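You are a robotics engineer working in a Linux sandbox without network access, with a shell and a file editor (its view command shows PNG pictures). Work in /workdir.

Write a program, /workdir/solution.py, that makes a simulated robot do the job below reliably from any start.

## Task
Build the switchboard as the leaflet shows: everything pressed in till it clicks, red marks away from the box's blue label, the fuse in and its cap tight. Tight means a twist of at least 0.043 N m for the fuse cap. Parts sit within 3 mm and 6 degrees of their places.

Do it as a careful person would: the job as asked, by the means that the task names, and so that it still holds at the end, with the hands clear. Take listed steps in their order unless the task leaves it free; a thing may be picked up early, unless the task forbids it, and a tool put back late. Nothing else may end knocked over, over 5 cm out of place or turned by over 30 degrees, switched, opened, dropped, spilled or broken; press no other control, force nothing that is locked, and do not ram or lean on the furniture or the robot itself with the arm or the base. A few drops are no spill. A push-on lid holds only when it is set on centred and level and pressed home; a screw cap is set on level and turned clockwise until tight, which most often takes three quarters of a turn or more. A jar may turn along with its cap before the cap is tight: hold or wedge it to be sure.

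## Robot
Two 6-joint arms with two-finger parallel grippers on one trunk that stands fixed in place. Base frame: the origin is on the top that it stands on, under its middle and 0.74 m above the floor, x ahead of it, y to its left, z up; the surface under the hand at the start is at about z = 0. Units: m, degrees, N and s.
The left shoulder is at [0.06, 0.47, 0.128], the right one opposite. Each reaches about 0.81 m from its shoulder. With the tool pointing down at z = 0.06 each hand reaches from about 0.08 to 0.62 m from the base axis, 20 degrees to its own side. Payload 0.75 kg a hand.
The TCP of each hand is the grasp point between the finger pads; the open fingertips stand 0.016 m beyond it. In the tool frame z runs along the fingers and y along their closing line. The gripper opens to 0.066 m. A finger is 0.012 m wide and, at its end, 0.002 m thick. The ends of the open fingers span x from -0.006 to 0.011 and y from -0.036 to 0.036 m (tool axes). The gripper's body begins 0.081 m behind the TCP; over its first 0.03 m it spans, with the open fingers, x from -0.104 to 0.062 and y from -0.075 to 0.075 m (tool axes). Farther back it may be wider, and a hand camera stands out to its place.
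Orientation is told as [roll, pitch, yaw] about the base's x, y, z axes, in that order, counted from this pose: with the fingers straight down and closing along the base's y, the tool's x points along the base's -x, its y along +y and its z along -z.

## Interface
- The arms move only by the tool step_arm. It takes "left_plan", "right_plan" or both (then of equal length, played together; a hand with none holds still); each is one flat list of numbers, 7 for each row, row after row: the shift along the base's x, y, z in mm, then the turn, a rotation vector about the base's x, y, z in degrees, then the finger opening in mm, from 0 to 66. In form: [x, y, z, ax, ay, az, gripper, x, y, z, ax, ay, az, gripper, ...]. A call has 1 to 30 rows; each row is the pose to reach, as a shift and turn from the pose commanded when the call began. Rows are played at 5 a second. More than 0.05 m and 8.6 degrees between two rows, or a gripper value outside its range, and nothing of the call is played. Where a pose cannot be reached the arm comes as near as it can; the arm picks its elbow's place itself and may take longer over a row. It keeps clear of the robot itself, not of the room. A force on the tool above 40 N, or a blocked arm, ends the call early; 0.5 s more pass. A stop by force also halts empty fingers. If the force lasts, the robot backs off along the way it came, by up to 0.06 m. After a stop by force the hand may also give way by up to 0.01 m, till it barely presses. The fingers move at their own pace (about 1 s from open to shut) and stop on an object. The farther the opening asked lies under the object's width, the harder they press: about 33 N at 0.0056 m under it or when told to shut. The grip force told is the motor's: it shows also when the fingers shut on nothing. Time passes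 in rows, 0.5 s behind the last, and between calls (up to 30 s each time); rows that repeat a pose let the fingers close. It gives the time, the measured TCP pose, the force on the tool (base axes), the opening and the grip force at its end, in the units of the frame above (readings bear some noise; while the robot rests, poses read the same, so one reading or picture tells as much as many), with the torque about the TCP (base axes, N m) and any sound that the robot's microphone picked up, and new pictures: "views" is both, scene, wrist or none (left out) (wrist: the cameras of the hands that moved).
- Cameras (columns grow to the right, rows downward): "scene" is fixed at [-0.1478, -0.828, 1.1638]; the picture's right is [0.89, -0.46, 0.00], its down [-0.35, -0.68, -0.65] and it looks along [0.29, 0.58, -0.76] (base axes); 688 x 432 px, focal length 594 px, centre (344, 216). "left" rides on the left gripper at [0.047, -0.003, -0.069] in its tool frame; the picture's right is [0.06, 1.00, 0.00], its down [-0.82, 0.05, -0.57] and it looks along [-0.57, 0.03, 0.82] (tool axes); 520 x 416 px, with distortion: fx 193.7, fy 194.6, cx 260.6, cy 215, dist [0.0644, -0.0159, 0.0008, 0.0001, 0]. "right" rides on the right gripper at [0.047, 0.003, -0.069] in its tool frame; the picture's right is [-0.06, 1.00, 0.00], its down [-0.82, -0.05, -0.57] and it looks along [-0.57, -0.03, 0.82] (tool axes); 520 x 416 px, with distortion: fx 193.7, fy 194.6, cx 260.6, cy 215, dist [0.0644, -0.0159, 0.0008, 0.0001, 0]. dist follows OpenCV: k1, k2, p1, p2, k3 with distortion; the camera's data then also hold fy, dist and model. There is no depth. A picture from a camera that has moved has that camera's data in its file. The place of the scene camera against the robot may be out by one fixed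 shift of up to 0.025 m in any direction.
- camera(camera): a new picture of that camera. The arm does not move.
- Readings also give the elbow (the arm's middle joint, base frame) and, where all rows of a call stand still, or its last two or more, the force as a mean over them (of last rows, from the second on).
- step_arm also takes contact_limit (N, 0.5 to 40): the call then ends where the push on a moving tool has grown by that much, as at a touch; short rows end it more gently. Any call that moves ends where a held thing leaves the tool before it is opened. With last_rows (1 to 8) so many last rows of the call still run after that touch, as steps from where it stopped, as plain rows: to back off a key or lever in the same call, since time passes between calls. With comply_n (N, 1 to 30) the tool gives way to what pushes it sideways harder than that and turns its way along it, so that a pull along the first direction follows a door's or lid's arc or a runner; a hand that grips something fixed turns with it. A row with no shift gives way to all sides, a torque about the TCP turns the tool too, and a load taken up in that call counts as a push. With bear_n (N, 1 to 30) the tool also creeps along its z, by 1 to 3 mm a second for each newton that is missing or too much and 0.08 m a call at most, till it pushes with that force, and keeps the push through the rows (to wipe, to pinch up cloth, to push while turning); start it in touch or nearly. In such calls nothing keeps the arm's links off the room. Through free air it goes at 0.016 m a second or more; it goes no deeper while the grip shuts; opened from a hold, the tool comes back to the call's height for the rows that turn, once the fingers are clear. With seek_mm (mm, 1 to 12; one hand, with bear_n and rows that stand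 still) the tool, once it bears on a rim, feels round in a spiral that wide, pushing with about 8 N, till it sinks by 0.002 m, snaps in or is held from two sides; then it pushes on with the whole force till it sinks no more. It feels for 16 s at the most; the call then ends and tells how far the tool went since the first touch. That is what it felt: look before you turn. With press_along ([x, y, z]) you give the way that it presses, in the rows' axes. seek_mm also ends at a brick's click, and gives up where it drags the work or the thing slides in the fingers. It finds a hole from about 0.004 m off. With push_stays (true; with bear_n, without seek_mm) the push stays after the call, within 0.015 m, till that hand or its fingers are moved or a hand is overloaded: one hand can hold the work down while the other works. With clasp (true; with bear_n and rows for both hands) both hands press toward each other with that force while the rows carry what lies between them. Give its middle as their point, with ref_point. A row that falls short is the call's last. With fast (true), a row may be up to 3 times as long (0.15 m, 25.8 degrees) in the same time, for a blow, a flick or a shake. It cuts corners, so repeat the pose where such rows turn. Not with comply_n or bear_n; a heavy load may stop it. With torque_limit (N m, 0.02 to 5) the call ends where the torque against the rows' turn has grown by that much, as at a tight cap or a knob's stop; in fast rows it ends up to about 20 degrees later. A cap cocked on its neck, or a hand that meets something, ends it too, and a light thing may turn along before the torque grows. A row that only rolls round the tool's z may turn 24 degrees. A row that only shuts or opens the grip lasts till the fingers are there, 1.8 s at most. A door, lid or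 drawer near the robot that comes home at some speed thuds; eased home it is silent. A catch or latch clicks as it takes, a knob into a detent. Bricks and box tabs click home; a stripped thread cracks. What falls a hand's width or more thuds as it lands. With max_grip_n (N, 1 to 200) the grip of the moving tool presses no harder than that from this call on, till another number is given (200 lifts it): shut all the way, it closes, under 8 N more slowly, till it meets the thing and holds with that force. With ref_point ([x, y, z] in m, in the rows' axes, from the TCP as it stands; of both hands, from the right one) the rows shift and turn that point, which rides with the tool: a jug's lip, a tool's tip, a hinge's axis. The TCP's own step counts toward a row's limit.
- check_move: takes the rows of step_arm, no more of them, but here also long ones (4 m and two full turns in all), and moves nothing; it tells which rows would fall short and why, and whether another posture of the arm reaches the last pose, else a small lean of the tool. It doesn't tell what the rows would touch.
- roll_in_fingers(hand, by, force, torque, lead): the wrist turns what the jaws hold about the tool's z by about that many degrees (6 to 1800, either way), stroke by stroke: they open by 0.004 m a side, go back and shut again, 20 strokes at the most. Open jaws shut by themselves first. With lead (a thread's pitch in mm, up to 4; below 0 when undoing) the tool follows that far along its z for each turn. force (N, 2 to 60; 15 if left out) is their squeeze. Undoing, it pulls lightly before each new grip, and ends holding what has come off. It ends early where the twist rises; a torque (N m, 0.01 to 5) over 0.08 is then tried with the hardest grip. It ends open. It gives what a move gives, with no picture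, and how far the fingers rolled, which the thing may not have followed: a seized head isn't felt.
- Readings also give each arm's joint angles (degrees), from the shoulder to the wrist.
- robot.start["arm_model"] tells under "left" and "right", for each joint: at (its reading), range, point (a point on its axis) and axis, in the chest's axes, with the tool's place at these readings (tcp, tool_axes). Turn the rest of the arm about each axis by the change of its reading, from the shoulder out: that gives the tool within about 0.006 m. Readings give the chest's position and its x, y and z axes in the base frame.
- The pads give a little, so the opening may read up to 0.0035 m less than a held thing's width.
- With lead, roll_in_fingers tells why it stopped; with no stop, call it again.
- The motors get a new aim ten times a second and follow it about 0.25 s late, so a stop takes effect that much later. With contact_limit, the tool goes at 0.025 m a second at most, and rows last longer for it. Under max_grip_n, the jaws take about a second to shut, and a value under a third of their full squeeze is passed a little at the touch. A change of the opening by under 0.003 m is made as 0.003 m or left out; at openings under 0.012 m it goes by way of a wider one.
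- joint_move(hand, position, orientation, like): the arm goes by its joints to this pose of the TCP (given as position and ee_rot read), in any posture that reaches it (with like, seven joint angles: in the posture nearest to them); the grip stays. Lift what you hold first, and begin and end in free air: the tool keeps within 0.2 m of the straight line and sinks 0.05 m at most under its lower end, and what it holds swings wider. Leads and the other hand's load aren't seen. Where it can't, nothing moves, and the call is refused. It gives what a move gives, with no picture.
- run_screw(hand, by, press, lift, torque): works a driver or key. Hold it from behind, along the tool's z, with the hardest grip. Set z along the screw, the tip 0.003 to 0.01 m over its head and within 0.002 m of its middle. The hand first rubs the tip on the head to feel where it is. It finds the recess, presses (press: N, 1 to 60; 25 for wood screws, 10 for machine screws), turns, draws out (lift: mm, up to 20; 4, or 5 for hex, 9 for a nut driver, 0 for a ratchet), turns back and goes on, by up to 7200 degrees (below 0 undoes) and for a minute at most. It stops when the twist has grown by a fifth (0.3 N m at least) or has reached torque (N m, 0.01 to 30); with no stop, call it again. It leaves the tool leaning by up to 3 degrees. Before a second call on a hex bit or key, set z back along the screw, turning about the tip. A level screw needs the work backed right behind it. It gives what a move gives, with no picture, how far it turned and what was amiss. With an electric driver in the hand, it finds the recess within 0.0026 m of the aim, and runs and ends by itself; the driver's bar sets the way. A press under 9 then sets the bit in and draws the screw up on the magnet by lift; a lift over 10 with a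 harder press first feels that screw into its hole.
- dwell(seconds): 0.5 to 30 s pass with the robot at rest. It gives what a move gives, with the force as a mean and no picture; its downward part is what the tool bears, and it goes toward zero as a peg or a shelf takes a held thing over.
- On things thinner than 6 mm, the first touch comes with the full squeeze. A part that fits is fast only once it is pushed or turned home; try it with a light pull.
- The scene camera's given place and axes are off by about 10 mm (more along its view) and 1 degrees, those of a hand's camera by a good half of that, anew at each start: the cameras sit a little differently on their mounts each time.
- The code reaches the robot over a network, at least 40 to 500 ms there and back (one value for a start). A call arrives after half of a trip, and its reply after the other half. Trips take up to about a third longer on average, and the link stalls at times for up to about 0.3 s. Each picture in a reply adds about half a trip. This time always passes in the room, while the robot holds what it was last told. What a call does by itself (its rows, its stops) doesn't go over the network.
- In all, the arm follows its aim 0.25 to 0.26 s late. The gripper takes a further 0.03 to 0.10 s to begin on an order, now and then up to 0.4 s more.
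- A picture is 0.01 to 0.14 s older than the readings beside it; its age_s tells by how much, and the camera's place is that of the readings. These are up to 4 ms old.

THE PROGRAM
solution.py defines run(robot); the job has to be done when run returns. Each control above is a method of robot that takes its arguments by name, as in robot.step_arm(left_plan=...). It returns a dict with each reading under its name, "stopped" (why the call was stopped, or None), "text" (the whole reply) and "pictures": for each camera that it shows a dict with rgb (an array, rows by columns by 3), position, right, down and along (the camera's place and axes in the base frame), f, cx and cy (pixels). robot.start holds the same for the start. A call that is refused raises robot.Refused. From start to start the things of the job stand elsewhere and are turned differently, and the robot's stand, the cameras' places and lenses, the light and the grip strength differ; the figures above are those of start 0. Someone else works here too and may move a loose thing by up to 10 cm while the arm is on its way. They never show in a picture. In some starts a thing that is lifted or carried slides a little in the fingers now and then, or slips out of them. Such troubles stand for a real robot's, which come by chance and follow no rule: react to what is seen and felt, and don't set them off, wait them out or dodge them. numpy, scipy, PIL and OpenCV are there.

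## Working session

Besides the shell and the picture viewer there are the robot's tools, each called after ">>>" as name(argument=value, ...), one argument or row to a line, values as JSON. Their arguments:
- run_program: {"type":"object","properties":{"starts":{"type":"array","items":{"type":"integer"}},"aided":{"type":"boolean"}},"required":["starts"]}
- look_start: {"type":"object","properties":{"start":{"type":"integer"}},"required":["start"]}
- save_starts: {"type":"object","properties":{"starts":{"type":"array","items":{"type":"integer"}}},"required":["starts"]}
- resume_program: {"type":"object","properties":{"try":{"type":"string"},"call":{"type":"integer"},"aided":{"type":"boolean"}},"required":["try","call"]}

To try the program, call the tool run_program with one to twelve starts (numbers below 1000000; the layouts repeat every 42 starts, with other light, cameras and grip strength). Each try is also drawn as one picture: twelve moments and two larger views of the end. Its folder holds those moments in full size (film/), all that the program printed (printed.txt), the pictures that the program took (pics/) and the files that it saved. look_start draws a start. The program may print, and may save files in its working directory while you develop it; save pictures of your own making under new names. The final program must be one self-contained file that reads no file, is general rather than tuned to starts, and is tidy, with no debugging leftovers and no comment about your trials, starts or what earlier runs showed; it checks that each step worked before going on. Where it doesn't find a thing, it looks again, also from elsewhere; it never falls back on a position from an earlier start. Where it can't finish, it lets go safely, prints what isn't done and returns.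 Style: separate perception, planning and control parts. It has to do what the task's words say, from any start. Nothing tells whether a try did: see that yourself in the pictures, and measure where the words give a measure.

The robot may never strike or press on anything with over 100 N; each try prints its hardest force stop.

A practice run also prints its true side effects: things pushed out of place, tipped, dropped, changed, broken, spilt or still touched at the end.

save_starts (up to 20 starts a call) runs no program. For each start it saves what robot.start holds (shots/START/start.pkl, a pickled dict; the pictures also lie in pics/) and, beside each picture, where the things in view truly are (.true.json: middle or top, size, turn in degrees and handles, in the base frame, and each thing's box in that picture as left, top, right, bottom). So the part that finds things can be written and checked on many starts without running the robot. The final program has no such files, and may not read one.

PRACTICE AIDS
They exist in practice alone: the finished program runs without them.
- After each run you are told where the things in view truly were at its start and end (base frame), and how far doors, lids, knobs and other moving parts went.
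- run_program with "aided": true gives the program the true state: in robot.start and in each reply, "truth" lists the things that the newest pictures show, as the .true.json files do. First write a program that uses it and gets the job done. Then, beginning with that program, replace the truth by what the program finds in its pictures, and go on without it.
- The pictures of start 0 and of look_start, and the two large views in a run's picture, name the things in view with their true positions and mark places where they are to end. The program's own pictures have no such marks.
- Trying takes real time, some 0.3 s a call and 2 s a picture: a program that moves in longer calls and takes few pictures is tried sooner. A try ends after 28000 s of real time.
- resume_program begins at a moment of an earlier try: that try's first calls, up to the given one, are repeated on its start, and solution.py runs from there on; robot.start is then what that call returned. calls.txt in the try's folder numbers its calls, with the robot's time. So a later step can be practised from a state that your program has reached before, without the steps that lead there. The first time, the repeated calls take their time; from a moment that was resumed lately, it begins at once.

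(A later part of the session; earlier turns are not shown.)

```bash
cd /workdir; python dev/build.py; cat src/55_skills.py
```

```text
2857 lines
# ======================================================================================================
# Control: skills
# ======================================================================================================

PARKED = {hand: radial_pose(hand, 0, 230, 290) for hand in HANDS}
IN_HAND = spread((0.9, 0.4, 0.9), (0.7, 1.2, 0.7))
# The offsets, in units of its lead-in, at which a part is offered to its place.
HOPS = np.array([0 * Z, 1.2 * Y, -1.2 * Y, 1.6 * X, -1.6 * X, 0 * Z])
TIGHT = 2 * 0.043  # N m: twice the twist that is asked for, since its reading is noisy
CAP_OPENING = 30.0
BOX_CREEP = spread((2, 2, 0), (0, 0, 1))


class Worker:
    """Looks, takes and sets down, with the map kept up to date."""

    def __init__(self, robot):
        self.robot, self.world = robot, World()
        self.planner = Planner(self.world)
        self.arms = {hand: Arm(robot, hand) for hand in HANDS}
        self.busy, self.load, self.width, self.jolted, self.failed_grips = None, None, 0.0, False, []
        # A fit that breaks down on a poor picture is met like any other trouble.
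        self.troubles = Trouble, robot.Refused, ValueError, IndexError, cv2.error

    def where(self, hand):
        return self.world.hand_pose(hand, self.arms[hand].joints)

    def check_load(self, hand):
        """Notices where the carried part has left the fingers."""
        if self.load is not None and self.arms[hand].opening < max(self.width - 8, 0.25 * self.width):
            thing, self.load = self.load, None
            self.world.lose(thing, self.where(hand)[:3, 3])
            raise Trouble(f'the {thing.kind} slipped out of the fingers')

    def follow(self, hand, path, free):
        done = self.arms[hand].follow(path, free)
        self.check_load(hand)
        return done

    def glide(self, hand, pose, step=12.0, free=False):
        """Moves the hand straight to a pose."""
        here = self.where(hand)
        gap = untwist(inverse(here) @ pose)
        count = int(max(norm(gap[:3]) / step, norm(gap[3:]) / (4 * DEG))) + 1
        return self.follow(hand, self.world.joints_for(hand, blend(here, pose, np.arange(1, count + 1) / count)), free)

    def rise(self, hand, height=HOVER, way=Z):
        return self.glide(hand, raised(hand, shift(height * way) @ self.where(hand), 0, 602), free=height > 20)

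    def way_down(self, hand, pose):
        """Which way each of the joints that lift the hand turns as it sinks to a pose."""
        above, there = self.world.joints_for(hand, np.array([shift(Z) @ pose, pose]))
        return np.sign(there - above) * (0, 1, 1, 0, 1, 0)

    def lower(self, hand, pose, limit=6.0, step=3.0):
        """Lets the hand down to a pose in small steps. Tells how far above it something bore it up, or 0."""
        arm, way, height = self.arms[hand], self.way_down(hand, pose), self.where(hand)[2, 3] - pose[2, 3]
        for left in np.linspace(height, 0, int(abs(height) / step) + 2)[1:]:
            arm.press(self.world.joints_for(hand, shift(left * Z) @ pose), way)
            self.check_load(hand)
            height = self.where(hand)[2, 3] - pose[2, 3]
            if height < 0.3:
                break
            if arm.force[2] > limit:
                note('   borne', height, arm.force)  #D
                arm.press(self.world.joints_for(hand, shift(height * Z) @ pose), way)
                self.jolted = True
                return height
        return 0

    def bear(self, hand, pose, forces, floor=-np.inf):
        """Bears down with these forces in turn, over the place of a pose and no lower than a floor above it.

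        Tells whether something clicked.
        """
        arm, clicks = self.arms[hand], self.arms[hand].clicks
        way, push = self.way_down(hand, pose), np.zeros(3)
        if not forces or self.where(hand)[2, 3] - pose[2, 3] < floor:
            return False
        for force in forces:
            height = self.where(hand)[2, 3] - pose[2, 3]
            if height < floor:
                break
            push[2] = -force
            went = arm.press(self.world.joints_for(hand, shift(height * Z) @ pose), way, push)
            note('   bear', force, arm.force, (self.where(hand) - pose)[:3, 3])  #D
            push[:2] += 0.4 * arm.force[:2]
            if arm.clicks > clicks or not went:
                break
        arm.press(self.world.joints_for(hand, shift((self.where(hand)[2, 3] - pose[2, 3]) * Z) @ pose), 0)
        return arm.clicks > clicks

    def change_to(self, hand):
        """Gets the other hand out of this one's way."""
        if self.busy not in (None, hand):
            self.travel(self.busy, PARKED[self.busy])
        self.busy = hand

    def travel(self, hand, pose):
        """Takes the hand round the obstacles to a pose."""
        self.change_to(hand)
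        arm = self.arms[hand]
        width = arm.jaws - JAW_ROOM if self.load is None else self.width
        for _ in range(2):
            paths = self.planner.routes(hand, arm.joints, pose, width, self.load)
            path = next((path for path in paths if self.clears_body(hand, path, arm.jaws)), paths[0])
            if self.follow(hand, path, free=True):
                return
        raise Trouble(f'the {hand} arm was stopped on its way')

    def clears_body(self, hand, path, opening):
        """Asks the robot about a path of joint angles that comes near its own body."""
        arm, path = self.arms[hand], np.array(path)
        if not near_the_body(chain(hand, path)[0]):
            return True
        rows = np.reshape(arm.rows(arm.aim(path[::-len(path) // 30][::-1], 0)), (-1, 7))
        rows[:, 6] = opening
        text = self.robot.check_move(**{f'{hand}_plan': rows.ravel().tolist()})['text']
        note('   check', chain(hand, path[-1])[0][:3, 3], text[:150]) if 'short' in text else 0  #D
        return 'body' not in text

    def reachable(self, hand, pose, width):
        """Rules out grips that have failed, and poses that the robot's own body is in the way of."""
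        for other, failed in self.failed_grips:
            gap = untwist(inverse(failed) @ pose)
            if other == hand and norm(gap[:3]) < 15 and norm(gap[3:]) < 12 * DEG:
                return False
        if not near_the_body(pose):
            return True
        over = raised(hand, pose, 200, 580)
        descent = within_range(self.world.joints_for(hand, blend(over, shift(-3 * Z) @ pose, np.linspace(0, 1, 6))))
        path = [*joint_steps(self.arms[hand].joints, descent[0]), *descent]
        return self.clears_body(hand, path, min(width + JAW_ROOM, OPEN))

    def look(self, hand, reach=280, lost=None):
        """Takes a picture and brings the map up to date with it.

        The fuse is so small that its grip tells its pose better than a picture, till it has met something.
        """
        view = self.arms[hand].view()
        self.world.prepare(view)
        self.check_load(hand)
        if self.load is not None and (self.load.kind != 'fuse' or self.jolted):
            self.world.track(view, self.load)
        self.world.sweep(view, reach, lost)
        self.planner.relief.carve(view, self.world.camera(view))
        return view

    def look_at_box(self, hand):
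        """Takes a picture in which the box, or most of what is in it, has to be where it is thought to be."""
        view = self.look(hand)
        if self.world.box.seen_in is not view and not self.world.measure_contents(view):
            self.rise(hand)
            self.find_box()
            raise Trouble('the box had moved')
        return view

    def calibrate(self, hand):
        """Finds how a camera sits on its hand, in front of other backgrounds too if the fingers don't show well."""
        arm, fits = self.arms[hand], []
        for place in (None, PARKED[hand], *itertools.islice(survey_poses(hand), 3)):
            if place is not None:
                self.travel(hand, place)
            views = []
            for opening in (22, 44, OPEN):
                arm.set_jaws(opening)
                views.append(arm.view())
            fits.append(find_mount(views))
            note(hand, 'mount', (fits[-1][1] - CAMERA_MOUNT[hand])[:3, 3], fits[-1][0])  #D
            if fits[-1][0] > 0.85:
                break
        self.world.mounts[hand] = max(fits, key=lambda fit: fit[0])[1]

    def survey(self):
        """Calibrates the cameras, and maps the table from above with each hand in turn."""
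        for hand in HANDS:
            self.calibrate(hand)
            self.travel(hand, PARKED[hand])
        views = []
        for hand in HANDS[::-1]:
            for pose in survey_poses(hand):
                self.travel(hand, pose)
                views.append(self.arms[hand].view())
        if not learn_world(self.world, views):
            raise Trouble('the box was not found')
        for view in views:
            self.world.sweep(view)
        for view in views:
            self.planner.relief.carve(view, self.world.camera(view))
        self.planner.relief.update(self.world)

    def lose_sight_of(self, thing):
        """Drops a part from the map, or the block that it stands in, so that it is sought anew."""
        whole = thing if thing.parent in (None, self.world.box) else thing.parent
        self.world.lose(whole, self.world.pose_of(thing)[:3, 3])

    def give_up_grip(self, thing, hand, pose, why):
        """Notes a grip that isn't to be tried again."""
        self.failed_grips.append((hand, pose))
        thing.failed_grips += 1
        if thing.failed_grips > 1 or thing.kind == 'fuse' and thing.parent is None:
            self.lose_sight_of(thing)
        raise Trouble(why)

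    def take(self, thing, carry):
        """Grips a part as planned and lifts it. Tells False, with the hand still clear, if the plan is out of date."""
        world, hand, arm = self.world, carry.hand, self.arms[carry.hand]
        planned, kind = world.pose_of(thing), thing.kind
        way, fallen_fuse = way_out(thing, planned @ carry.grip), kind == 'fuse' and thing.parent is None
        if hand != self.busy:
            self.change_to(hand)
            if not self.reachable(hand, planned @ carry.grip, carry.width):
                return False
        arm.jaws = min(carry.width + JAW_ROOM, OPEN)
        self.travel(hand, shift(HOVER * way) @ planned @ carry.grip)
        for height in (16, 0):
            view = self.look(hand)
            if thing.parent is not None:
                world.measure(view, thing)
            change = untwist(inverse(planned) @ world.pose_of(thing))
            note('  take', thing.kind, height, thing.seen_in is view, change / [1, 1, 1, DEG, DEG, DEG])  #D
            if thing not in world.things or thing.kind != kind or norm(change[:3]) > 10 or norm(change[3:]) > 12 * DEG:
                if not height:
                    self.rise(hand, HOVER - 16, way)
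                return False
            if height and view not in (thing.seen_in, thing.parent and thing.parent.seen_in) and not fallen_fuse:
                self.give_up_grip(thing, hand, planned @ carry.grip, f'the {kind} is not clearly seen')
            pose = world.pose_of(thing) @ carry.grip
            if not self.glide(hand, shift(height * way) @ pose):
                self.give_up_grip(thing, hand, pose, f'the hand could not get down to the {kind}')
        for tolerance in (1.2, 1.2, 1.6, 2, 2):
            if np.abs(self.where(hand)[:3, 3] - pose[:3, 3]).max() > tolerance and norm(arm.force) < 10:
                self.glide(hand, pose)
        if fallen_fuse and abs(planned[2, 2]) < 0.5:
            self.lower(hand, shift(-2 * Z) @ pose, 4, 1)
        miss = (inverse(self.where(hand)) @ pose)[:3, 3]
        arm.set_jaws(0)
        note('  grip', miss, 'opening', arm.opening, carry.width)  #D
        opening = arm.opening
        if not max(-5, -carry.width / 2) < opening - carry.width < 2:
            arm.set_jaws(carry.width + JAW_ROOM)
            self.rise(hand, HOVER, way)
            if kind == 'fuse' and thing.parent is not None and opening < 1 and thing.seen_in is not view:
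                self.lose_sight_of(thing)
                world.empty_blocks()
            world.loosen(thing, spread((5, 5, 0), (0, 0, 10)))
            self.look(hand)
            self.give_up_grip(thing, hand, pose, f'the grip on the {kind} is wrong')
        world.put(thing, shift(miss * (1, 0, 1)) @ inverse(carry.grip), IN_HAND, hand)
        if kind == 'knob':
            world.loosen(thing, turned(spread(0, (0, 0, 6)), inverse(thing.pose)))
        self.load, self.width, self.jolted = thing, carry.width, False
        thing.seen_in, thing.failed_grips = None, 0
        if kind == 'fuse':
            world.empty_blocks()
        self.rise(hand)
        self.look(hand)
        note('  held', untwist(thing.pose @ carry.grip) / [1, 1, 1, DEG, DEG, DEG])  #D
        return True

    def release(self, room=JAW_ROOM):
        """Opens the jaws by so much, and tells where the load was let go."""
        thing, hand = self.load, self.load.parent
        pose = self.where(hand) @ thing.pose
        self.load = None
        self.arms[hand].set_jaws(self.width + room)
        self.world.put(thing, pose, spread(2, 3))
        return pose

    def set_down(self, carry):
        """Stands the carried part on the table."""
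        thing, hand = self.load, carry.hand
        self.travel(hand, shift(HOVER * Z) @ carry.target @ inverse(thing.pose))
        spin = thing.pose
        self.look(hand)
        if norm(untwist(inverse(spin) @ thing.pose)[3:]) > 8 * DEG:
            return
        lowest = off_the_table((carry.target @ inverse(thing.pose))[None], self.width)[0]
        self.glide(hand, shift(6 * Z) @ lowest)
        self.glide(hand, lowest, 3)
        pose = self.release()
        note('  set down', untwist(inverse(carry.target) @ pose) / [1, 1, 1, DEG, DEG, DEG])  #D
        rest = shift((pose - carry.target)[:3, 3] * (1, 1, 0)) @ carry.target
        self.world.put(thing, rest, spread((2.5, 2.5, 0.25), (0.4, 0.4, 4)))
        self.rise(hand, HOVER, way_out(thing, lowest))
        self.look(hand)

    def lay_down(self):
        """Gets rid of a load that is held so awkwardly that it can't be stood anywhere."""
        thing, hand = self.load, self.load.parent
        pose = self.planner.laying_pose(thing, self.width)
        self.travel(hand, shift(HOVER * Z) @ pose)
        self.glide(hand, shift(8 * Z) @ pose)
        self.lower(hand, pose)
        self.world.lose(thing, self.release(2 * JAW_ROOM)[:3, 3])
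        self.rise(hand, 2 * HOVER)

    def hand_for(self, host, pose):
        """Where the hand must be for its load to be at a pose in another thing's frame."""
        pose = self.world.pose_of(host) @ pose @ inverse(self.load.pose)
        if self.planner.strain(self.load.parent, pose).max() > 1.3:
            raise Trouble(f'the place of the {self.load.kind} is out of reach in this grip')
        return pose

    def bring(self, thing, host=None, goals=np.zeros((0, 4, 4)), costs=()):
        """Carries a part, with regrips on the table as needed, till it hangs over one of these poses in the
        host's frame, and tells which. Without goals it is stood upright on the table."""
        world, kind = self.world, thing.kind
        for _ in range(14):
            if thing not in world.things or (thing.kind != kind and host):
                raise Trouble(f'the {kind} is not where or what it seemed')
            self.planner.relief.update(world)
            carry = self.planner.next_carry(thing, world.pose_of(host) @ goals if host else goals, costs,
                                            self.reachable, self.width, host if host is not world.box else None)
            if carry is None:
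                if self.load is not None and not host:
                    self.lay_down()
                elif self.load is None:
                    self.lose_sight_of(thing)
                raise Trouble(f'no way was found to move the {kind}')
            if self.load is None:
                self.take(thing, carry)
            elif carry.final:
                goal, grip = inverse(world.pose_of(host)) @ carry.target, thing.pose
                self.travel(carry.hand, shift(HOVER * Z) @ self.hand_for(host, goal))
                self.look(carry.hand)
                if norm(untwist(inverse(grip) @ thing.pose)[3:]) < 8 * DEG:
                    return goal
            else:
                self.set_down(carry)
                if host is None and self.load is None and world.pose_of(thing)[2, 2] > 0.99:
                    return None
        raise Trouble(f'the {kind} could not be brought to its place')

    def misfit(self, host, pose):
        """How the load is off a pose in the host's frame."""
        return untwist(inverse(self.world.pose_of(host) @ pose) @ self.where(self.load.parent) @ self.load.pose)

    def align(self, host, pose):
        """Holds the load at a pose in the host's frame, going by the pictures."""
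        hand = self.load.parent
        for _ in range(4):
            self.glide(hand, self.hand_for(host, pose))
            before = self.misfit(host, pose)  #D
            self.look_at_box(hand)
            if self.load.seen_in is None and self.load.kind != 'fuse':
                self.load.ever_fallen = True
                raise Trouble(f'the {self.load.kind} is not held as it should be')
            miss = self.misfit(host, pose)
            note('  align', miss / [1, 1, 1, DEG, DEG, DEG], (miss - before) / [1, 1, 1, DEG, DEG, DEG])  #D
            if norm(miss[:2]) < 2.5 and norm(miss[3:]) < 1.5 * DEG:
                return

    def hover(self, hand, pose, tolerance):
        """Brings the hand over a pose as exactly as its joints allow."""
        for slack in (1, 1, 1, 1.3, 1.7, 2, 2.5, 3, 3.5, 4):
            miss = untwist(inverse(self.where(hand)) @ pose)
            if (norm((self.where(hand) - pose)[:2, 3]) < slack * tolerance and norm(miss[:3]) < 2 + slack
                    and norm(miss[3:]) < 0.6 * DEG * slack):
                note('   HOVER', slack) if slack > 1.5 else 0  #D
                return
            self.glide(hand, pose)
        raise Trouble(f'the {hand} hand does not get to where it should')

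    def insert(self, host, goal, entry, forces=(), lead_in=1.0):
        """Lets the load down into its place, whose mouth it meets so far above the goal, and tells how far above
        the goal it has come to rest. Where it is borne up at the mouth, it tries close by.

        Of the forces, the first two may be used at the mouth and the others farther in.
        """
        hand, clear = self.load.parent, entry + 1 + 3 * lead_in
        for hop in lead_in * HOPS:
            self.align(host, shift((clear + 1) * Z) @ goal)
            pose = self.hand_for(host, shift(hop) @ goal)
            self.hover(hand, shift(clear * Z) @ pose, 0.6)
            borne = self.lower(hand, pose)
            if borne > 1:
                self.bear(hand, pose, forces[:2], 1)
            note('  insert', hop, self.misfit(host, goal) / [1, 1, 1, DEG, DEG, DEG])  #D
            self.world.loosen(self.world.box, BOX_CREEP / 4)
            if self.misfit(host, goal)[2] < entry - 3.5:
                below = goal @ shift(self.misfit(host, goal)[:3] * (1, 1, 0))
                self.bear(hand, self.hand_for(host, below), forces[2:], 1)
                self.world.loosen(self.world.box, BOX_CREEP)
                if borne > 2.5:  # The load may then have given way in the fingers.
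                    self.look(hand)
                miss = self.misfit(host, goal)
                note('  inserted', miss / [1, 1, 1, DEG, DEG, DEG])  #D
                if borne < 2.5 or norm(miss[:2]) < 2.5 and miss[2] < entry - (5.5 if norm(miss[3:]) < 6 * DEG else 17):
                    return miss[2]
            self.rise(hand, clear + 1 - self.misfit(host, goal)[2])
        raise Misfit(self.load, 'go into its place')

    def turn_cap(self, axis, steps, twists):
        """Turns the gripped cap clockwise about an upright axis by so many steps at most. Tells whether it is tight.

        That shows in the twist on the wrist, as against those felt before, or else in that the box turns along.
        """
        world, hand, arm = self.world, self.busy, self.arms[self.busy]
        start, joints, box_before, dragged = self.where(hand), arm.joints, world.box.pose, 0
        blur = 0.25 * norm(start[:2, 2])
        for angle in TURNING_STEP * np.arange(1, steps + 1):
            spin = shift(axis) @ planar(0, 0, -angle, -CAP_PITCH * angle / (2 * np.pi)) @ shift(-axis)
            before, joints = joints, world.joints_for(hand, spin @ start)
            if not arm.press(joints, np.clip((joints - before) / DEG, -1, 1), -4 * Z):
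                raise Trouble('the hand was stopped while it turned the cap')
            free_running = np.median([0.015] * 5 + twists)
            twists.append(arm.roll_torque)
            if twists[-1] - free_running < TIGHT / 2 - blur and not dragged:
                continue
            readings = [arm.roll_torque for _ in range(5) if arm.play([arm.command])]
            swing = np.r_[np.cross(Z, world.box.pose[:3, 3] - axis), Z] * 5 * DEG
            world.loosen(world.box, np.outer(swing, swing) + BOX_CREEP / 4)
            self.look(hand)
            along = -heading((inverse(box_before) @ world.box.pose)[:, 0])
            box_before, dragged = world.box.pose, (dragged + 1) * (along > 0.4 * TURNING_STEP)
            note('   twist', len(twists) * 8, np.mean(readings) - free_running, free_running, blur, 'box', along / DEG)  #D
            if np.mean(readings) - free_running > TIGHT + blur or dragged > 1:
                return True
        return False

    def grip_cap(self, host, grip, hand):
        """Grips the cap that sits on its neck. The jaws shut about the neck's axis, which centres a loose cap."""
        world, arm = self.world, self.arms[hand]
        arm.jaws = CAP_OPENING
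        self.travel(hand, shift(HOVER * Z) @ world.pose_of(host) @ grip)
        for height in (15, 0):
            self.look_at_box(hand)
            self.glide(hand, shift(height * Z) @ world.pose_of(host) @ grip)
        self.hover(hand, world.pose_of(host) @ grip, 0.6)
        arm.set_jaws(0)
        return 15 < arm.opening < 21

    def leave_cap(self):
        arm = self.arms[self.busy]
        arm.press(arm.joints, 0)
        arm.set_jaws(CAP_OPENING)
        self.rise(self.busy, 25)
        self.world.loosen(self.world.box, BOX_CREEP)

    def push_home(self, thing, spot, travel, forces):
        """Presses with the fingertips on a spot of a part that has so far to go, till it clicks."""
        world, clicks = self.world, self.clicks()
        hand, pose, opening = self.planner.poke(thing, spot, sorted(HANDS, key=lambda hand: hand != self.busy))
        self.arms[hand].jaws = opening
        gap = self.where(hand) - pose
        if hand != self.busy or max(norm(gap[:, 0]), norm(gap[:, 2])) > 0.1:
            self.travel(hand, shift(HOVER * Z) @ pose)
            before = world.pose_of(thing)
            self.look_at_box(hand)
            pose = world.pose_of(thing) @ inverse(before) @ pose
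        self.arms[hand].set_jaws(opening)
        self.glide(hand, shift(5 * Z) @ pose)
        self.hover(hand, shift(5 * Z) @ pose, 1)
        self.lower(hand, shift(-(travel + 3) * Z) @ pose, 4)
        if self.clicks() == clicks:
            self.bear(hand, pose, forces)
        self.rise(hand, 20)
        self.arms[hand].jaws = OPEN
        self.rise(hand, HOVER - 20)
        world.loosen(world.box, BOX_CREEP)

    def clicks(self):
        return sum(arm.clicks for arm in self.arms.values())

    def look_at(self, point, tried, facing=Z, distances=(150, 200, 260), without=(), lost=None):
        """Looks at a point from a place unlike those tried before; gives the picture, or None."""
        hands = HANDS if self.load is None else [self.load.parent]
        choices = itertools.islice(self.planner.viewpoints(point, facing, distances, tried, hands, without), 8)
        choice = next((choice for choice in choices if self.reachable(*choice, OPEN)), None)
        if choice is None:
            return None
        if self.load is None:
            self.arms[choice[0]].jaws = OPEN
        self.travel(*choice)
        view = self.look(choice[0], 400, lost)
        tried.append(self.world.camera(view)[:3, 3])
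        return view

    def inspect(self, thing, margin):
        """Looks at a part's face till its kind and the side of its mark are clear."""
        tried = []
        while thing in self.world.things and thing.certainty < margin and len(tried) < 3:
            pose = self.world.pose_of(thing)
            if not self.look_at(apply(pose, thing.shape.high * Z), tried, pose[:3, 2], without=[thing]):
                return
            note('  inspect', thing.kind, thing.kind_margin, thing.turn_margin)  #D

    def find_box(self):
        """Looks for the box after it has been moved."""
        tried, box = [], self.world.box
        for _ in range(4):
            view = self.look_at(apply(box.pose, 60 * Z), tried, distances=(260, 300))
            if view and self.world.refind_box(view):
                return
        raise Trouble('the box is lost')

    def search_round(self, kind, found, place, views, count=3, distances=(200, 240)):
        """Looks at a place from several sides, and closer at what may be a part that lies tilted there."""
        for _ in range(2):
            tried = []
            for _ in range(count):
                view = self.look_at(place, tried, distances=distances, lost=kind)
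                views += [view] if view else []
                if found():
                    return True
            near = [view for view in views if norm(self.world.camera(view)[:3, 3] - place) < 330][-7:]
            if len(tried) < 2:
                return False
            pose = self.world.guess_fallen(near, kind, place, self.planner.relief.over_table)
            if pose is None:
                return False
            place, count, distances = apply(pose, SHAPES[kind].middle), 4, (130, 170)
        self.world.add_fallen(kind, pose, near[::-1])
        return found()

    def search(self, kind, found):
        """Looks till found() holds: where something was lost, on the box, at what is unexplained, and all over."""
        world, search_round = self.world, functools.partial(self.search_round, kind, found, views=[])
        note('  SEARCH', kind, world.last_loss, np.round([p for p in world.open_riddles() if self.planner.in_the_open(p)][:8]).tolist())  #D
        distances = (160, 190) if kind == 'fuse' else (240, 290)
        if world.last_loss is not None and search_round(world.last_loss, distances=distances):
            return True
        for _ in range(2):
            last_seen = world.box.seen_in
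            if search_round(apply(world.box.pose, PLATE_TOP * Z)):
                return True
            if world.box.seen_in is not last_seen:
                break
            self.find_box()
        for azimuth, count in ((8, 3 if kind == 'fuse' else 1), (-8, 3)):
            for place in [place for place in world.open_riddles() if self.planner.in_the_open(place)][:8]:
                if search_round(place, count=count, distances=(150, 200, 260)):
                    return True
            for thing in world.standing():
                if thing.parent is None and thing.best_fit < 0.85:
                    world.remove(thing)
            for hand in HANDS:
                self.arms[hand].jaws = OPEN
                for pose in survey_poses(hand, azimuth):
                    self.travel(hand, pose)
                    self.look(hand, 400, kind)
                    if found():
                        return True
        return False

    def recover(self):
        """Gets the hand clear after a trouble, and stands its load on the table."""
        if self.busy and self.where(self.busy)[2, 3] < 90:
            self.rise(self.busy, 110 - self.where(self.busy)[2, 3])
        if self.load is not None:
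            self.bring(self.load)

    def withdraw(self):
        """Leaves the hands empty and clear of everything, as far as that can be done."""
        for move in (self.recover, self.recover, lambda: self.busy and self.travel(self.busy, PARKED[self.busy])):
            with contextlib.suppress(*self.troubles):
                move()
```

```bash
cd /workdir; cat src/50_control.py; cat src/60_job.py
```

```text
# ======================================================================================================
# Control: one arm
# ======================================================================================================

# For each joint: how far it trails its aim, how far it sags for a unit of load, and its spring.
FRICTION_BAND = np.array([0.13, 0.62, 0.39, 0.13, 0.18, 0.17]) * DEG
SAG = np.array([0, 0.115, 0.105, 0.6, 0.45, 0]) * DEG
STIFFNESS = np.array([100, 360, 400, 60, 125, 15]) * 1000.0  # N mm per radian


class Arm:
    """Moves one arm by its joint readings, and makes up for the friction and sag of its joints."""

    def __init__(self, robot, hand):
        self.robot, self.hand, self.reply = robot, hand, robot.start
        self.jaws, self.band = OPEN, FRICTION_BAND.copy()
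        self.command, self.moves = self.aim(self.joints, 0), 0
        self.casts, self.clicks = [], 0

    def reading(self, name):
        return np.array(self.reply[f'{self.hand}_{name}'], float)

    @property
    def pose(self):
        rotation = Rotation.from_euler('xyz', self.reading('ee_rot'), degrees=True).as_matrix()
        return rigid(rotation @ DOWN, 1000 * self.reading('position'))

    @property
    def joints(self):
        return solve_joints(self.hand, self.pose)

    @property
    def opening(self):
        return 1000 * float(self.reading('opening'))

    @property
    def force(self):
        return self.reading('wrist_force')

    @property
    def roll_torque(self):
        """The torque against a clockwise turn of the tool about its z, which only the last joint's friction blurs."""
        return -self.reading('torque') @ self.pose[:3, 2]

    def aim(self, joints, way):
        """The pose to command so that the joints, moving these ways, come to these angles."""
        load = gravity_load(self.hand, joints)
        band = self.band * np.maximum(1, load / 7.5)
        return chain(self.hand, joints - SAG * load + way * band)[0]

    def rows(self, poses):
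        """Poses as the robot's rows: shifts and turns from the standing command."""
        turns = rotvec(poses[:, :3, :3] @ self.command[:3, :3].T) / DEG
        for last, this in zip(turns, turns[1:]):
            if norm(this - last) > norm(this - 360 * unit(this) - last):
                this -= 360 * unit(this)
        return np.c_[poses[:, :3, 3] - self.command[:3, 3], turns, np.full(len(poses), self.jaws)].ravel().tolist()

    def play(self, poses, **options):
        """Commands these poses one after the other, and tells whether all of them were played."""
        rows, last = [], self.command
        for pose in poses:
            gap = untwist(inverse(last) @ pose)
            count = int(max(norm(gap[:3]) / 45, norm(gap[3:]) / (8.2 * DEG))) + 1
            rows.extend(blend(last, pose, np.arange(1, count + 1) / count))
            last = pose
        rows = np.array(rows)
        while len(rows):
            near = norm(rotvec(rows[:30, :3, :3] @ self.command[:3, :3].T)) < 150 * DEG
            count = len(near) if near.all() else near.argmin()
            self.reply = self.robot.step_arm(**{f'{self.hand}_plan': self.rows(rows[:count])}, **options)
            self.clicks += any(word in self.reply['text'] for word in ('snap', 'click'))
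            note('    heard', extra(self.reply)) if 'heard' in self.reply['text'] else 0  #D
            if self.reply['stopped'] or 'out of reach' in self.reply['text']:
                note('stop', self.hand, extra(self.reply))  #D
                self.command, self.moves = self.aim(self.joints, 0), 0
                return False
            self.command, rows = rows[count - 1], rows[count:]
        return True

    def follow(self, path, free=False):
        """Takes the joints along a path of angles, and leaves them at rest in the middle of their friction.

        What they fall short by teaches their friction, and where the robot's own command stands. A wide miss is
        taken at its word only where the path ends in free air.
        """
        path, before = np.array(path), self.joints
        steps = np.diff(np.vstack([before, path]), axis=0)
        ways = np.sign(steps) * (np.abs(steps) > 0.03 * DEG / len(path))
        poses = list(self.aim(path, ways))
        if not self.play(poses + [poses[-1]] * 2 + [self.aim(path[-1], 0)]):
            return False
        short = (path[-1] - self.joints) * np.abs(ways[-1])
        meant, reached = chain(self.hand, np.array([path[-1], path[-1] - short]))[0]
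        miss = untwist(inverse(meant) @ reached)
        size = max(norm(miss[:3]) / 6, norm(miss[3:]) / (1.5 * DEG))
        note('   WIDE', self.hand, free, self.moves, miss / [1, 1, 1, DEG, DEG, DEG], short / DEG) if size > 1 else 0  #D
        self.moves = min(self.moves + 1, 2 if free and size > 1.5 else 4)
        self.command = self.command @ twist(miss / max(self.moves, size * self.moves ** 2 / 5))
        if size < 1.5:
            lesson = 0.07 * np.clip(short * ways[-1], -1.5 * DEG, 1.5 * DEG) * (0.3, 1, 1, 0, 0, 0)
            self.band = np.clip(self.band + lesson, 0.7 * FRICTION_BAND, 1.5 * FRICTION_BAND)
        return True

    def press(self, joints, way, force=np.zeros(3)):
        """Aims the joints at these angles and, through their springs, adds a force at the fingertips."""
        moves = apply(chain(self.hand, joints + 1e-6 * np.eye(6))[0], TIP) - apply(chain(self.hand, joints)[0], TIP)
        pose = self.aim(joints + moves @ force / 1e-6 / STIFFNESS, way)
        return self.play([blend(self.command, pose, 0.5), pose, pose, pose])

    def set_jaws(self, opening):
        self.jaws = float(np.clip(opening, 0, OPEN))
        self.play([self.command] * 2)

    def view(self):
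        self.play([self.command], views='wrist')
        view = View(self.reply['pictures'][self.hand], self.hand, self.joints, self.opening, self.casts)
        self.casts = (self.casts + [view.cast])[:18]
        return view
# ======================================================================================================
# The job
# ======================================================================================================

HALF_TURNS, ANY_TURN = (planar(0, 0, np.arange(0, 360, step) * DEG) for step in (180, 30))
PRESS_FORCES = (10, 15, 20, 24, 28, 32, 35, 35)
PRESS_SPOTS = {'switch': [(0, 0, 33.5)], 'fuse holder': [(0, 0, NECK_TOP)], 'pilot light': [(0, 0, 32)],
               'bell push': [(0, 0, 33.3)], 'regulator': [(0, -9, FACE_HEIGHT)], 'socket': [(0, 0, FACE_HEIGHT)],
               'frame': [(x, 0, 8) for x in (0, 30, -30)], 'knob': [(0, 0, KNOB_HEIGHT)]}
KIT = [kind for kind, _ in SLOTS] + ['frame', 'frame', 'knob', 'fuse', 'fuse cap']


class Job:
    """The leaflet's steps, each tried again where it goes wrong."""

    def __init__(self, robot):
        self.worker = Worker(robot)
        self.world, self.planner = self.worker.world, self.worker.planner
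        self.fitted, self.twists, self.earlier_clicks = {}, [], 0

    def candidates(self, kind):
        """The loose parts that lie on the box and may be of this kind, or else that seem to be, or else that may be."""
        parts = [thing for thing in self.world.things if kind in thing.kinds and thing not in self.fitted.values()
                 and (thing.kind == kind or thing.kind_margin < SURE)]
        in_the_way = [part for part in parts if part.fallen and apply(part.pose, part.shape.middle)[2] > 30]
        return in_the_way or [part for part in parts if part.kind == kind and part.kind_margin > SURE / 3] or parts

    def all_known(self, kind):
        """Whether the map holds as many parts with this kind's outline as the kit has."""
        kinds = LOOKALIKES[kind][0]
        return sum(thing.kind in kinds for thing in self.world.things) >= sum(other in kinds for other in KIT)

    def choose(self, kind):
        """A loose part that is surely of this kind."""
        worker = self.worker
        if not self.all_known(kind):
            worker.search(kind, lambda: self.all_known(kind))
        if not self.candidates(kind):
            for thing in self.world.things:
                if kind in thing.kinds and thing.parent is None:
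                    thing.forget_votes()
        for _ in range(20):
            if not self.candidates(kind) and not worker.search(kind, lambda: self.candidates(kind)):
                break
            part = min(self.candidates(kind), key=lambda part: (
                part.parent is None, part.failed_grips, -part.certainty, -(part.parent or part).best_fit))
            if part.certainty < SURE and part.parent is None:
                worker.inspect(part, SURE)
            if part.kind == kind and part.certainty > SURE / 2 and part in self.world.things:
                return part
            if part in self.world.things and (part.certainty < SURE / 2 or part.fallen):
                worker.bring(part)
        raise Missing(f'no {kind} was found')

    def settle(self, part, pose, doubt):
        """Finds how high a part sits in the box, which is thought to be at a pose. Tells whether it was seen."""
        worker, world = self.worker, self.world
        world.put(part, pose, spread((0.3, 0.3, doubt), 0.5), world.box)
        view = worker.look_at_box(worker.busy)
        if part.kind == 'fuse':
            return neck_is_plugged(view, world.in_camera(view, self.fitted[HOLDER]))
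        return world.measure(view, part)

    def leave(self, name, *guesses):
        """Lets go of the load in the box, and makes sure that it is there."""
        self.fitted[name] = self.worker.load
        self.worker.release(8)
        self.world.put(self.fitted[name], guesses[0][0], spread(1, 1), self.world.box)
        self.worker.rise(self.worker.busy, 25)
        self.verify(name, *guesses)

    def verify(self, name, *guesses):
        """Makes sure that a part is in the box, at one of these (pose, doubt) pairs."""
        part, tried = self.fitted[name], []
        while not any(self.settle(part, *guess) for guess in guesses):
            middle = apply(self.world.pose_of(part), part.shape.high * Z)
            if len(tried) > 2 or not self.worker.look_at(middle, tried, without=[part]):
                self.forget(name)

    def forget(self, name):
        part = self.fitted.pop(name)
        self.world.lose(part, self.world.pose_of(part)[:3, 3])
        raise Trouble(f'the {part.kind} is not where it was left')

    def fit_module(self, number):
        """Sets a module into its slot, checks its face there, and presses it home."""
        kind, seat = SLOTS[number]
        worker, world = self.worker, self.world
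        if number not in self.fitted:
            part = self.choose(kind)
            spins = HALF_TURNS[:part.shape.turns]
            goals = np.array([shift(height * Z) @ seat @ spin for height in (5, 9, 13) for spin in spins])
            goal = worker.bring(part, world.box, goals, np.repeat([0, 0.7, 2], len(spins)))
            stop = goal[2, 3] - seat[2, 3]
            height = worker.insert(world.box, goal, BODY_HEIGHT - stop, (10, 12, 14, 17, 20, 20))
            note('  let go at', height + stop)  #D
            self.leave(number, (shift(height * Z) @ goal, 4), (shift((1 - stop) * Z) @ goal, 1.5))
            note('  rest', mm(inverse(seat) @ part.pose))  #D
            if not world.face_is_right(part):
                del self.fitted[number]
                part.forget_votes()
                worker.bring(part)
                raise Trouble(f'what was taken for the {kind} has another face')
        self.press_home(number, seat @ planar(0, 0, np.pi * (self.fitted[number].pose[0, 0] < 0)))

    def clicked(self):
        """Whether a click was heard since this step began."""
        return self.worker.clicks() > self.earlier_clicks

    def press_home(self, name, seat):
        """Presses a part till it clicks. Unless it does so, it counts as loose."""
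        part = self.fitted[name]
        for spot in (3 * PRESS_SPOTS[part.kind])[:3]:
            if not self.clicked():
                self.worker.push_home(part, spot, part.pose[2, 3] - seat[2, 3] + 1, PRESS_FORCES)
                if not self.settle(part, seat, 1.5):
                    self.settle(part, shift(5 * Z) @ seat, 4)
                note('  pushed', part.kind, self.clicked(), mm(inverse(seat) @ part.pose))  #D
        if not self.clicked():
            del self.fitted[name]
            raise Misfit(part, 'click')
        note('  SEATED', name, part.kind, self.clicked(), mm(inverse(seat) @ part.pose))  #D
        self.world.put(part, seat, spread(0.2, 0.3), self.world.box)

    def press_on(self, name, kind, host, seats, entry):
        """Sets a frame or the knob on and presses it home, in the grip or else with the fingertips."""
        worker, world = self.worker, self.world
        in_box = inverse(world.box.pose) @ world.pose_of(host)
        if name not in self.fitted:
            goal = worker.bring(self.choose(kind), host, seats, np.zeros(len(seats)))
            worker.insert(host, goal, entry, (8, 10), 1.3)
            if not self.clicked():
                worker.bear(worker.busy, worker.hand_for(host, goal), PRESS_FORCES)
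            self.leave(name, (in_box @ goal, 1.5))
        self.press_home(name, max(in_box @ seats, key=lambda seat: seat[:3, 0] @ self.fitted[name].pose[:3, 0]))

    def fit_frame(self, number):
        """A frame looks alike from both sides. One that has fallen and doesn't fit is taken to be upside down."""
        try:
            self.press_on(f'frame {number}', 'frame', self.world.box, FRAME_SEATS[number] @ HALF_TURNS, 9)
        except Misfit as misfit:
            frame = misfit.part
            if frame.ever_fallen:
                self.world.put(frame, frame.pose @ FRAME_OVER, IN_HAND, frame.parent)
            raise

    def fit_knob(self):
        self.press_on('knob', 'knob', self.fitted[REGULATOR], FACE_SEAT[None], SHAFT_TOP - FACE_HEIGHT)

    def fit_fuse(self):
        """Stands the fuse in its holder, either end first."""
        worker, world, holder = self.worker, self.world, self.fitted[HOLDER]
        if 'fuse' in self.fitted:
            self.verify('fuse', (holder.pose @ FUSE_SEAT, 1))
            return
        fuse, ends = self.choose('fuse'), np.array([np.eye(4), rigid(turn(np.pi * Y), 32 * Z)])
        goals = (shift(2 * Z) @ FUSE_SEAT @ ANY_TURN[:, None] @ ends).reshape(-1, 4, 4)
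        goal = worker.bring(fuse, holder, goals, np.zeros(len(goals)))
        if goal[2, 2] < 0:
            goal = goal @ ends[1]
            world.put(fuse, fuse.pose @ ends[1], IN_HAND, fuse.parent)
        worker.insert(holder, goal, NECK_TOP - goal[2, 3], lead_in=1.8)
        self.leave('fuse', (holder.pose @ FUSE_SEAT, 1))
        note('  SEATED fuse')  #D

    def plan_stroke(self, grips, hands):
        """The hand for a stroke of the cap, its first pose in the holder's frame, and the number of steps."""
        holder = self.fitted[HOLDER]
        inside = [self.fitted[name] for name in (HOLDER, 'fuse', 'cap') if name in self.fitted]
        hand, poses = self.planner.stroke(self.world.pose_of(holder) @ CAP_ON_NECK, grips, hands, inside)
        note('  stroke', hand, len(poses) * 8, poses[0][:3, 2])  #D
        return hand, CAP_ON_NECK @ poses[0], len(poses) - 1

    def seat_cap(self):
        """Sets the cap on its neck and keeps hold of it. Tells by how many steps it can be turned in that grip.

        A cap that is found on the neck isn't lifted, since the thread may have caught it.
        """
        worker, world, holder, cap = self.worker, self.world, self.fitted[HOLDER], self.choose('fuse cap')
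        found, steps = inverse(world.pose_of(holder) @ CAP_ON_NECK) @ world.pose_of(cap), 0
        if norm(found[:3, 3] / (5, 5, 8)) > 1 or found[2, 2] < 0.9:
            worker.bring(cap, holder, CAP_ON_NECK @ ANY_TURN, np.zeros(len(ANY_TURN)))
            hand, grip, steps = self.plan_stroke([inverse(cap.pose)], [cap.parent])
            goal = shift(-Z) @ grip @ cap.pose
            worker.travel(hand, shift(HOVER * Z) @ worker.hand_for(holder, goal))
            worker.look(hand)
            worker.insert(holder, goal, 13, lead_in=1.8)
        self.fitted['cap'], self.twists, worker.load = cap, [], None
        world.put(cap, holder.pose @ CAP_ON_NECK, spread(0.5, 1), world.box)
        return steps or self.regrip_cap()

    def regrip_cap(self):
        """Grips the cap on its neck for another stroke, and tells by how many steps it can be turned."""
        hand, grip, steps = self.plan_stroke(TURNING_GRIPS, HANDS)
        if not self.worker.grip_cap(self.fitted[HOLDER], grip, hand):
            self.worker.leave_cap()
            self.forget('cap')
        return steps

    def fit_cap(self):
        """Turns the cap stroke by stroke till it is tight, and checks that it is down on its seat."""
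        worker, holder, tight = self.worker, self.fitted[HOLDER], False
        while not tight:
            if len(self.twists) * TURNING_STEP > 6 * 2 * np.pi:
                raise Trouble('the cap does not get tight')
            steps = self.regrip_cap() if 'cap' in self.fitted else self.seat_cap()
            try:
                tight = worker.turn_cap(self.world.pose_of(holder)[:3, 3], steps, self.twists)
            finally:
                worker.leave_cap()
        cap, seat = self.fitted['cap'], holder.pose @ FACE_SEAT
        self.verify('cap', (seat, 1.5))
        note('  SEATED cap', len(self.twists) * 8, mm(inverse(seat) @ cap.pose))  #D
        if cap.pose[2, 3] - seat[2, 3] > 1.2:
            raise Trouble('the cap is tight but stands proud')

    def persist(self, step):
        """Tries a step till it works. Gives None then, or else the last trouble."""
        self.earlier_clicks, tries, last = self.worker.clicks(), 12, None
        while tries > 0:
            try:
                if last:
                    self.worker.recover()
                step()
                return None
            except self.worker.troubles as trouble:
                note('TROUBLE', trouble, '' if isinstance(trouble, Trouble) else 'CRASH ' + _tb.format_exc())  #D
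                last, tries = trouble, tries - (5 if isinstance(trouble, Missing) else 1)
        return last

    def steps(self):
        """The leaflet's steps, each with its name."""
        yield 'finding the parts', self.worker.survey
        for number, (kind, _) in enumerate(SLOTS):
            yield f'module {number + 1} ({kind})', functools.partial(self.fit_module, number)
        for number in range(len(FRAME_SEATS)):
            yield f'cover frame {number + 1}', functools.partial(self.fit_frame, number)
        yield from (('knob', self.fit_knob), ('fuse', self.fit_fuse), ('fuse cap', self.fit_cap))

    def work(self, steps):
        """Takes the steps in their order, as far as they work, and leaves the hands clear."""
        for done, (_, step) in enumerate(steps):
            trouble = self.persist(step)
            if trouble:
                print(f'Stopped: {trouble}. Not done:', ', '.join(name for name, _ in steps[done:]))
                break
            checkpoint(str(len(steps) - done - 1), self)  #D
        self.worker.withdraw()


def run(robot):
    job = Job(robot)
    job.work(list(job.steps()))
```

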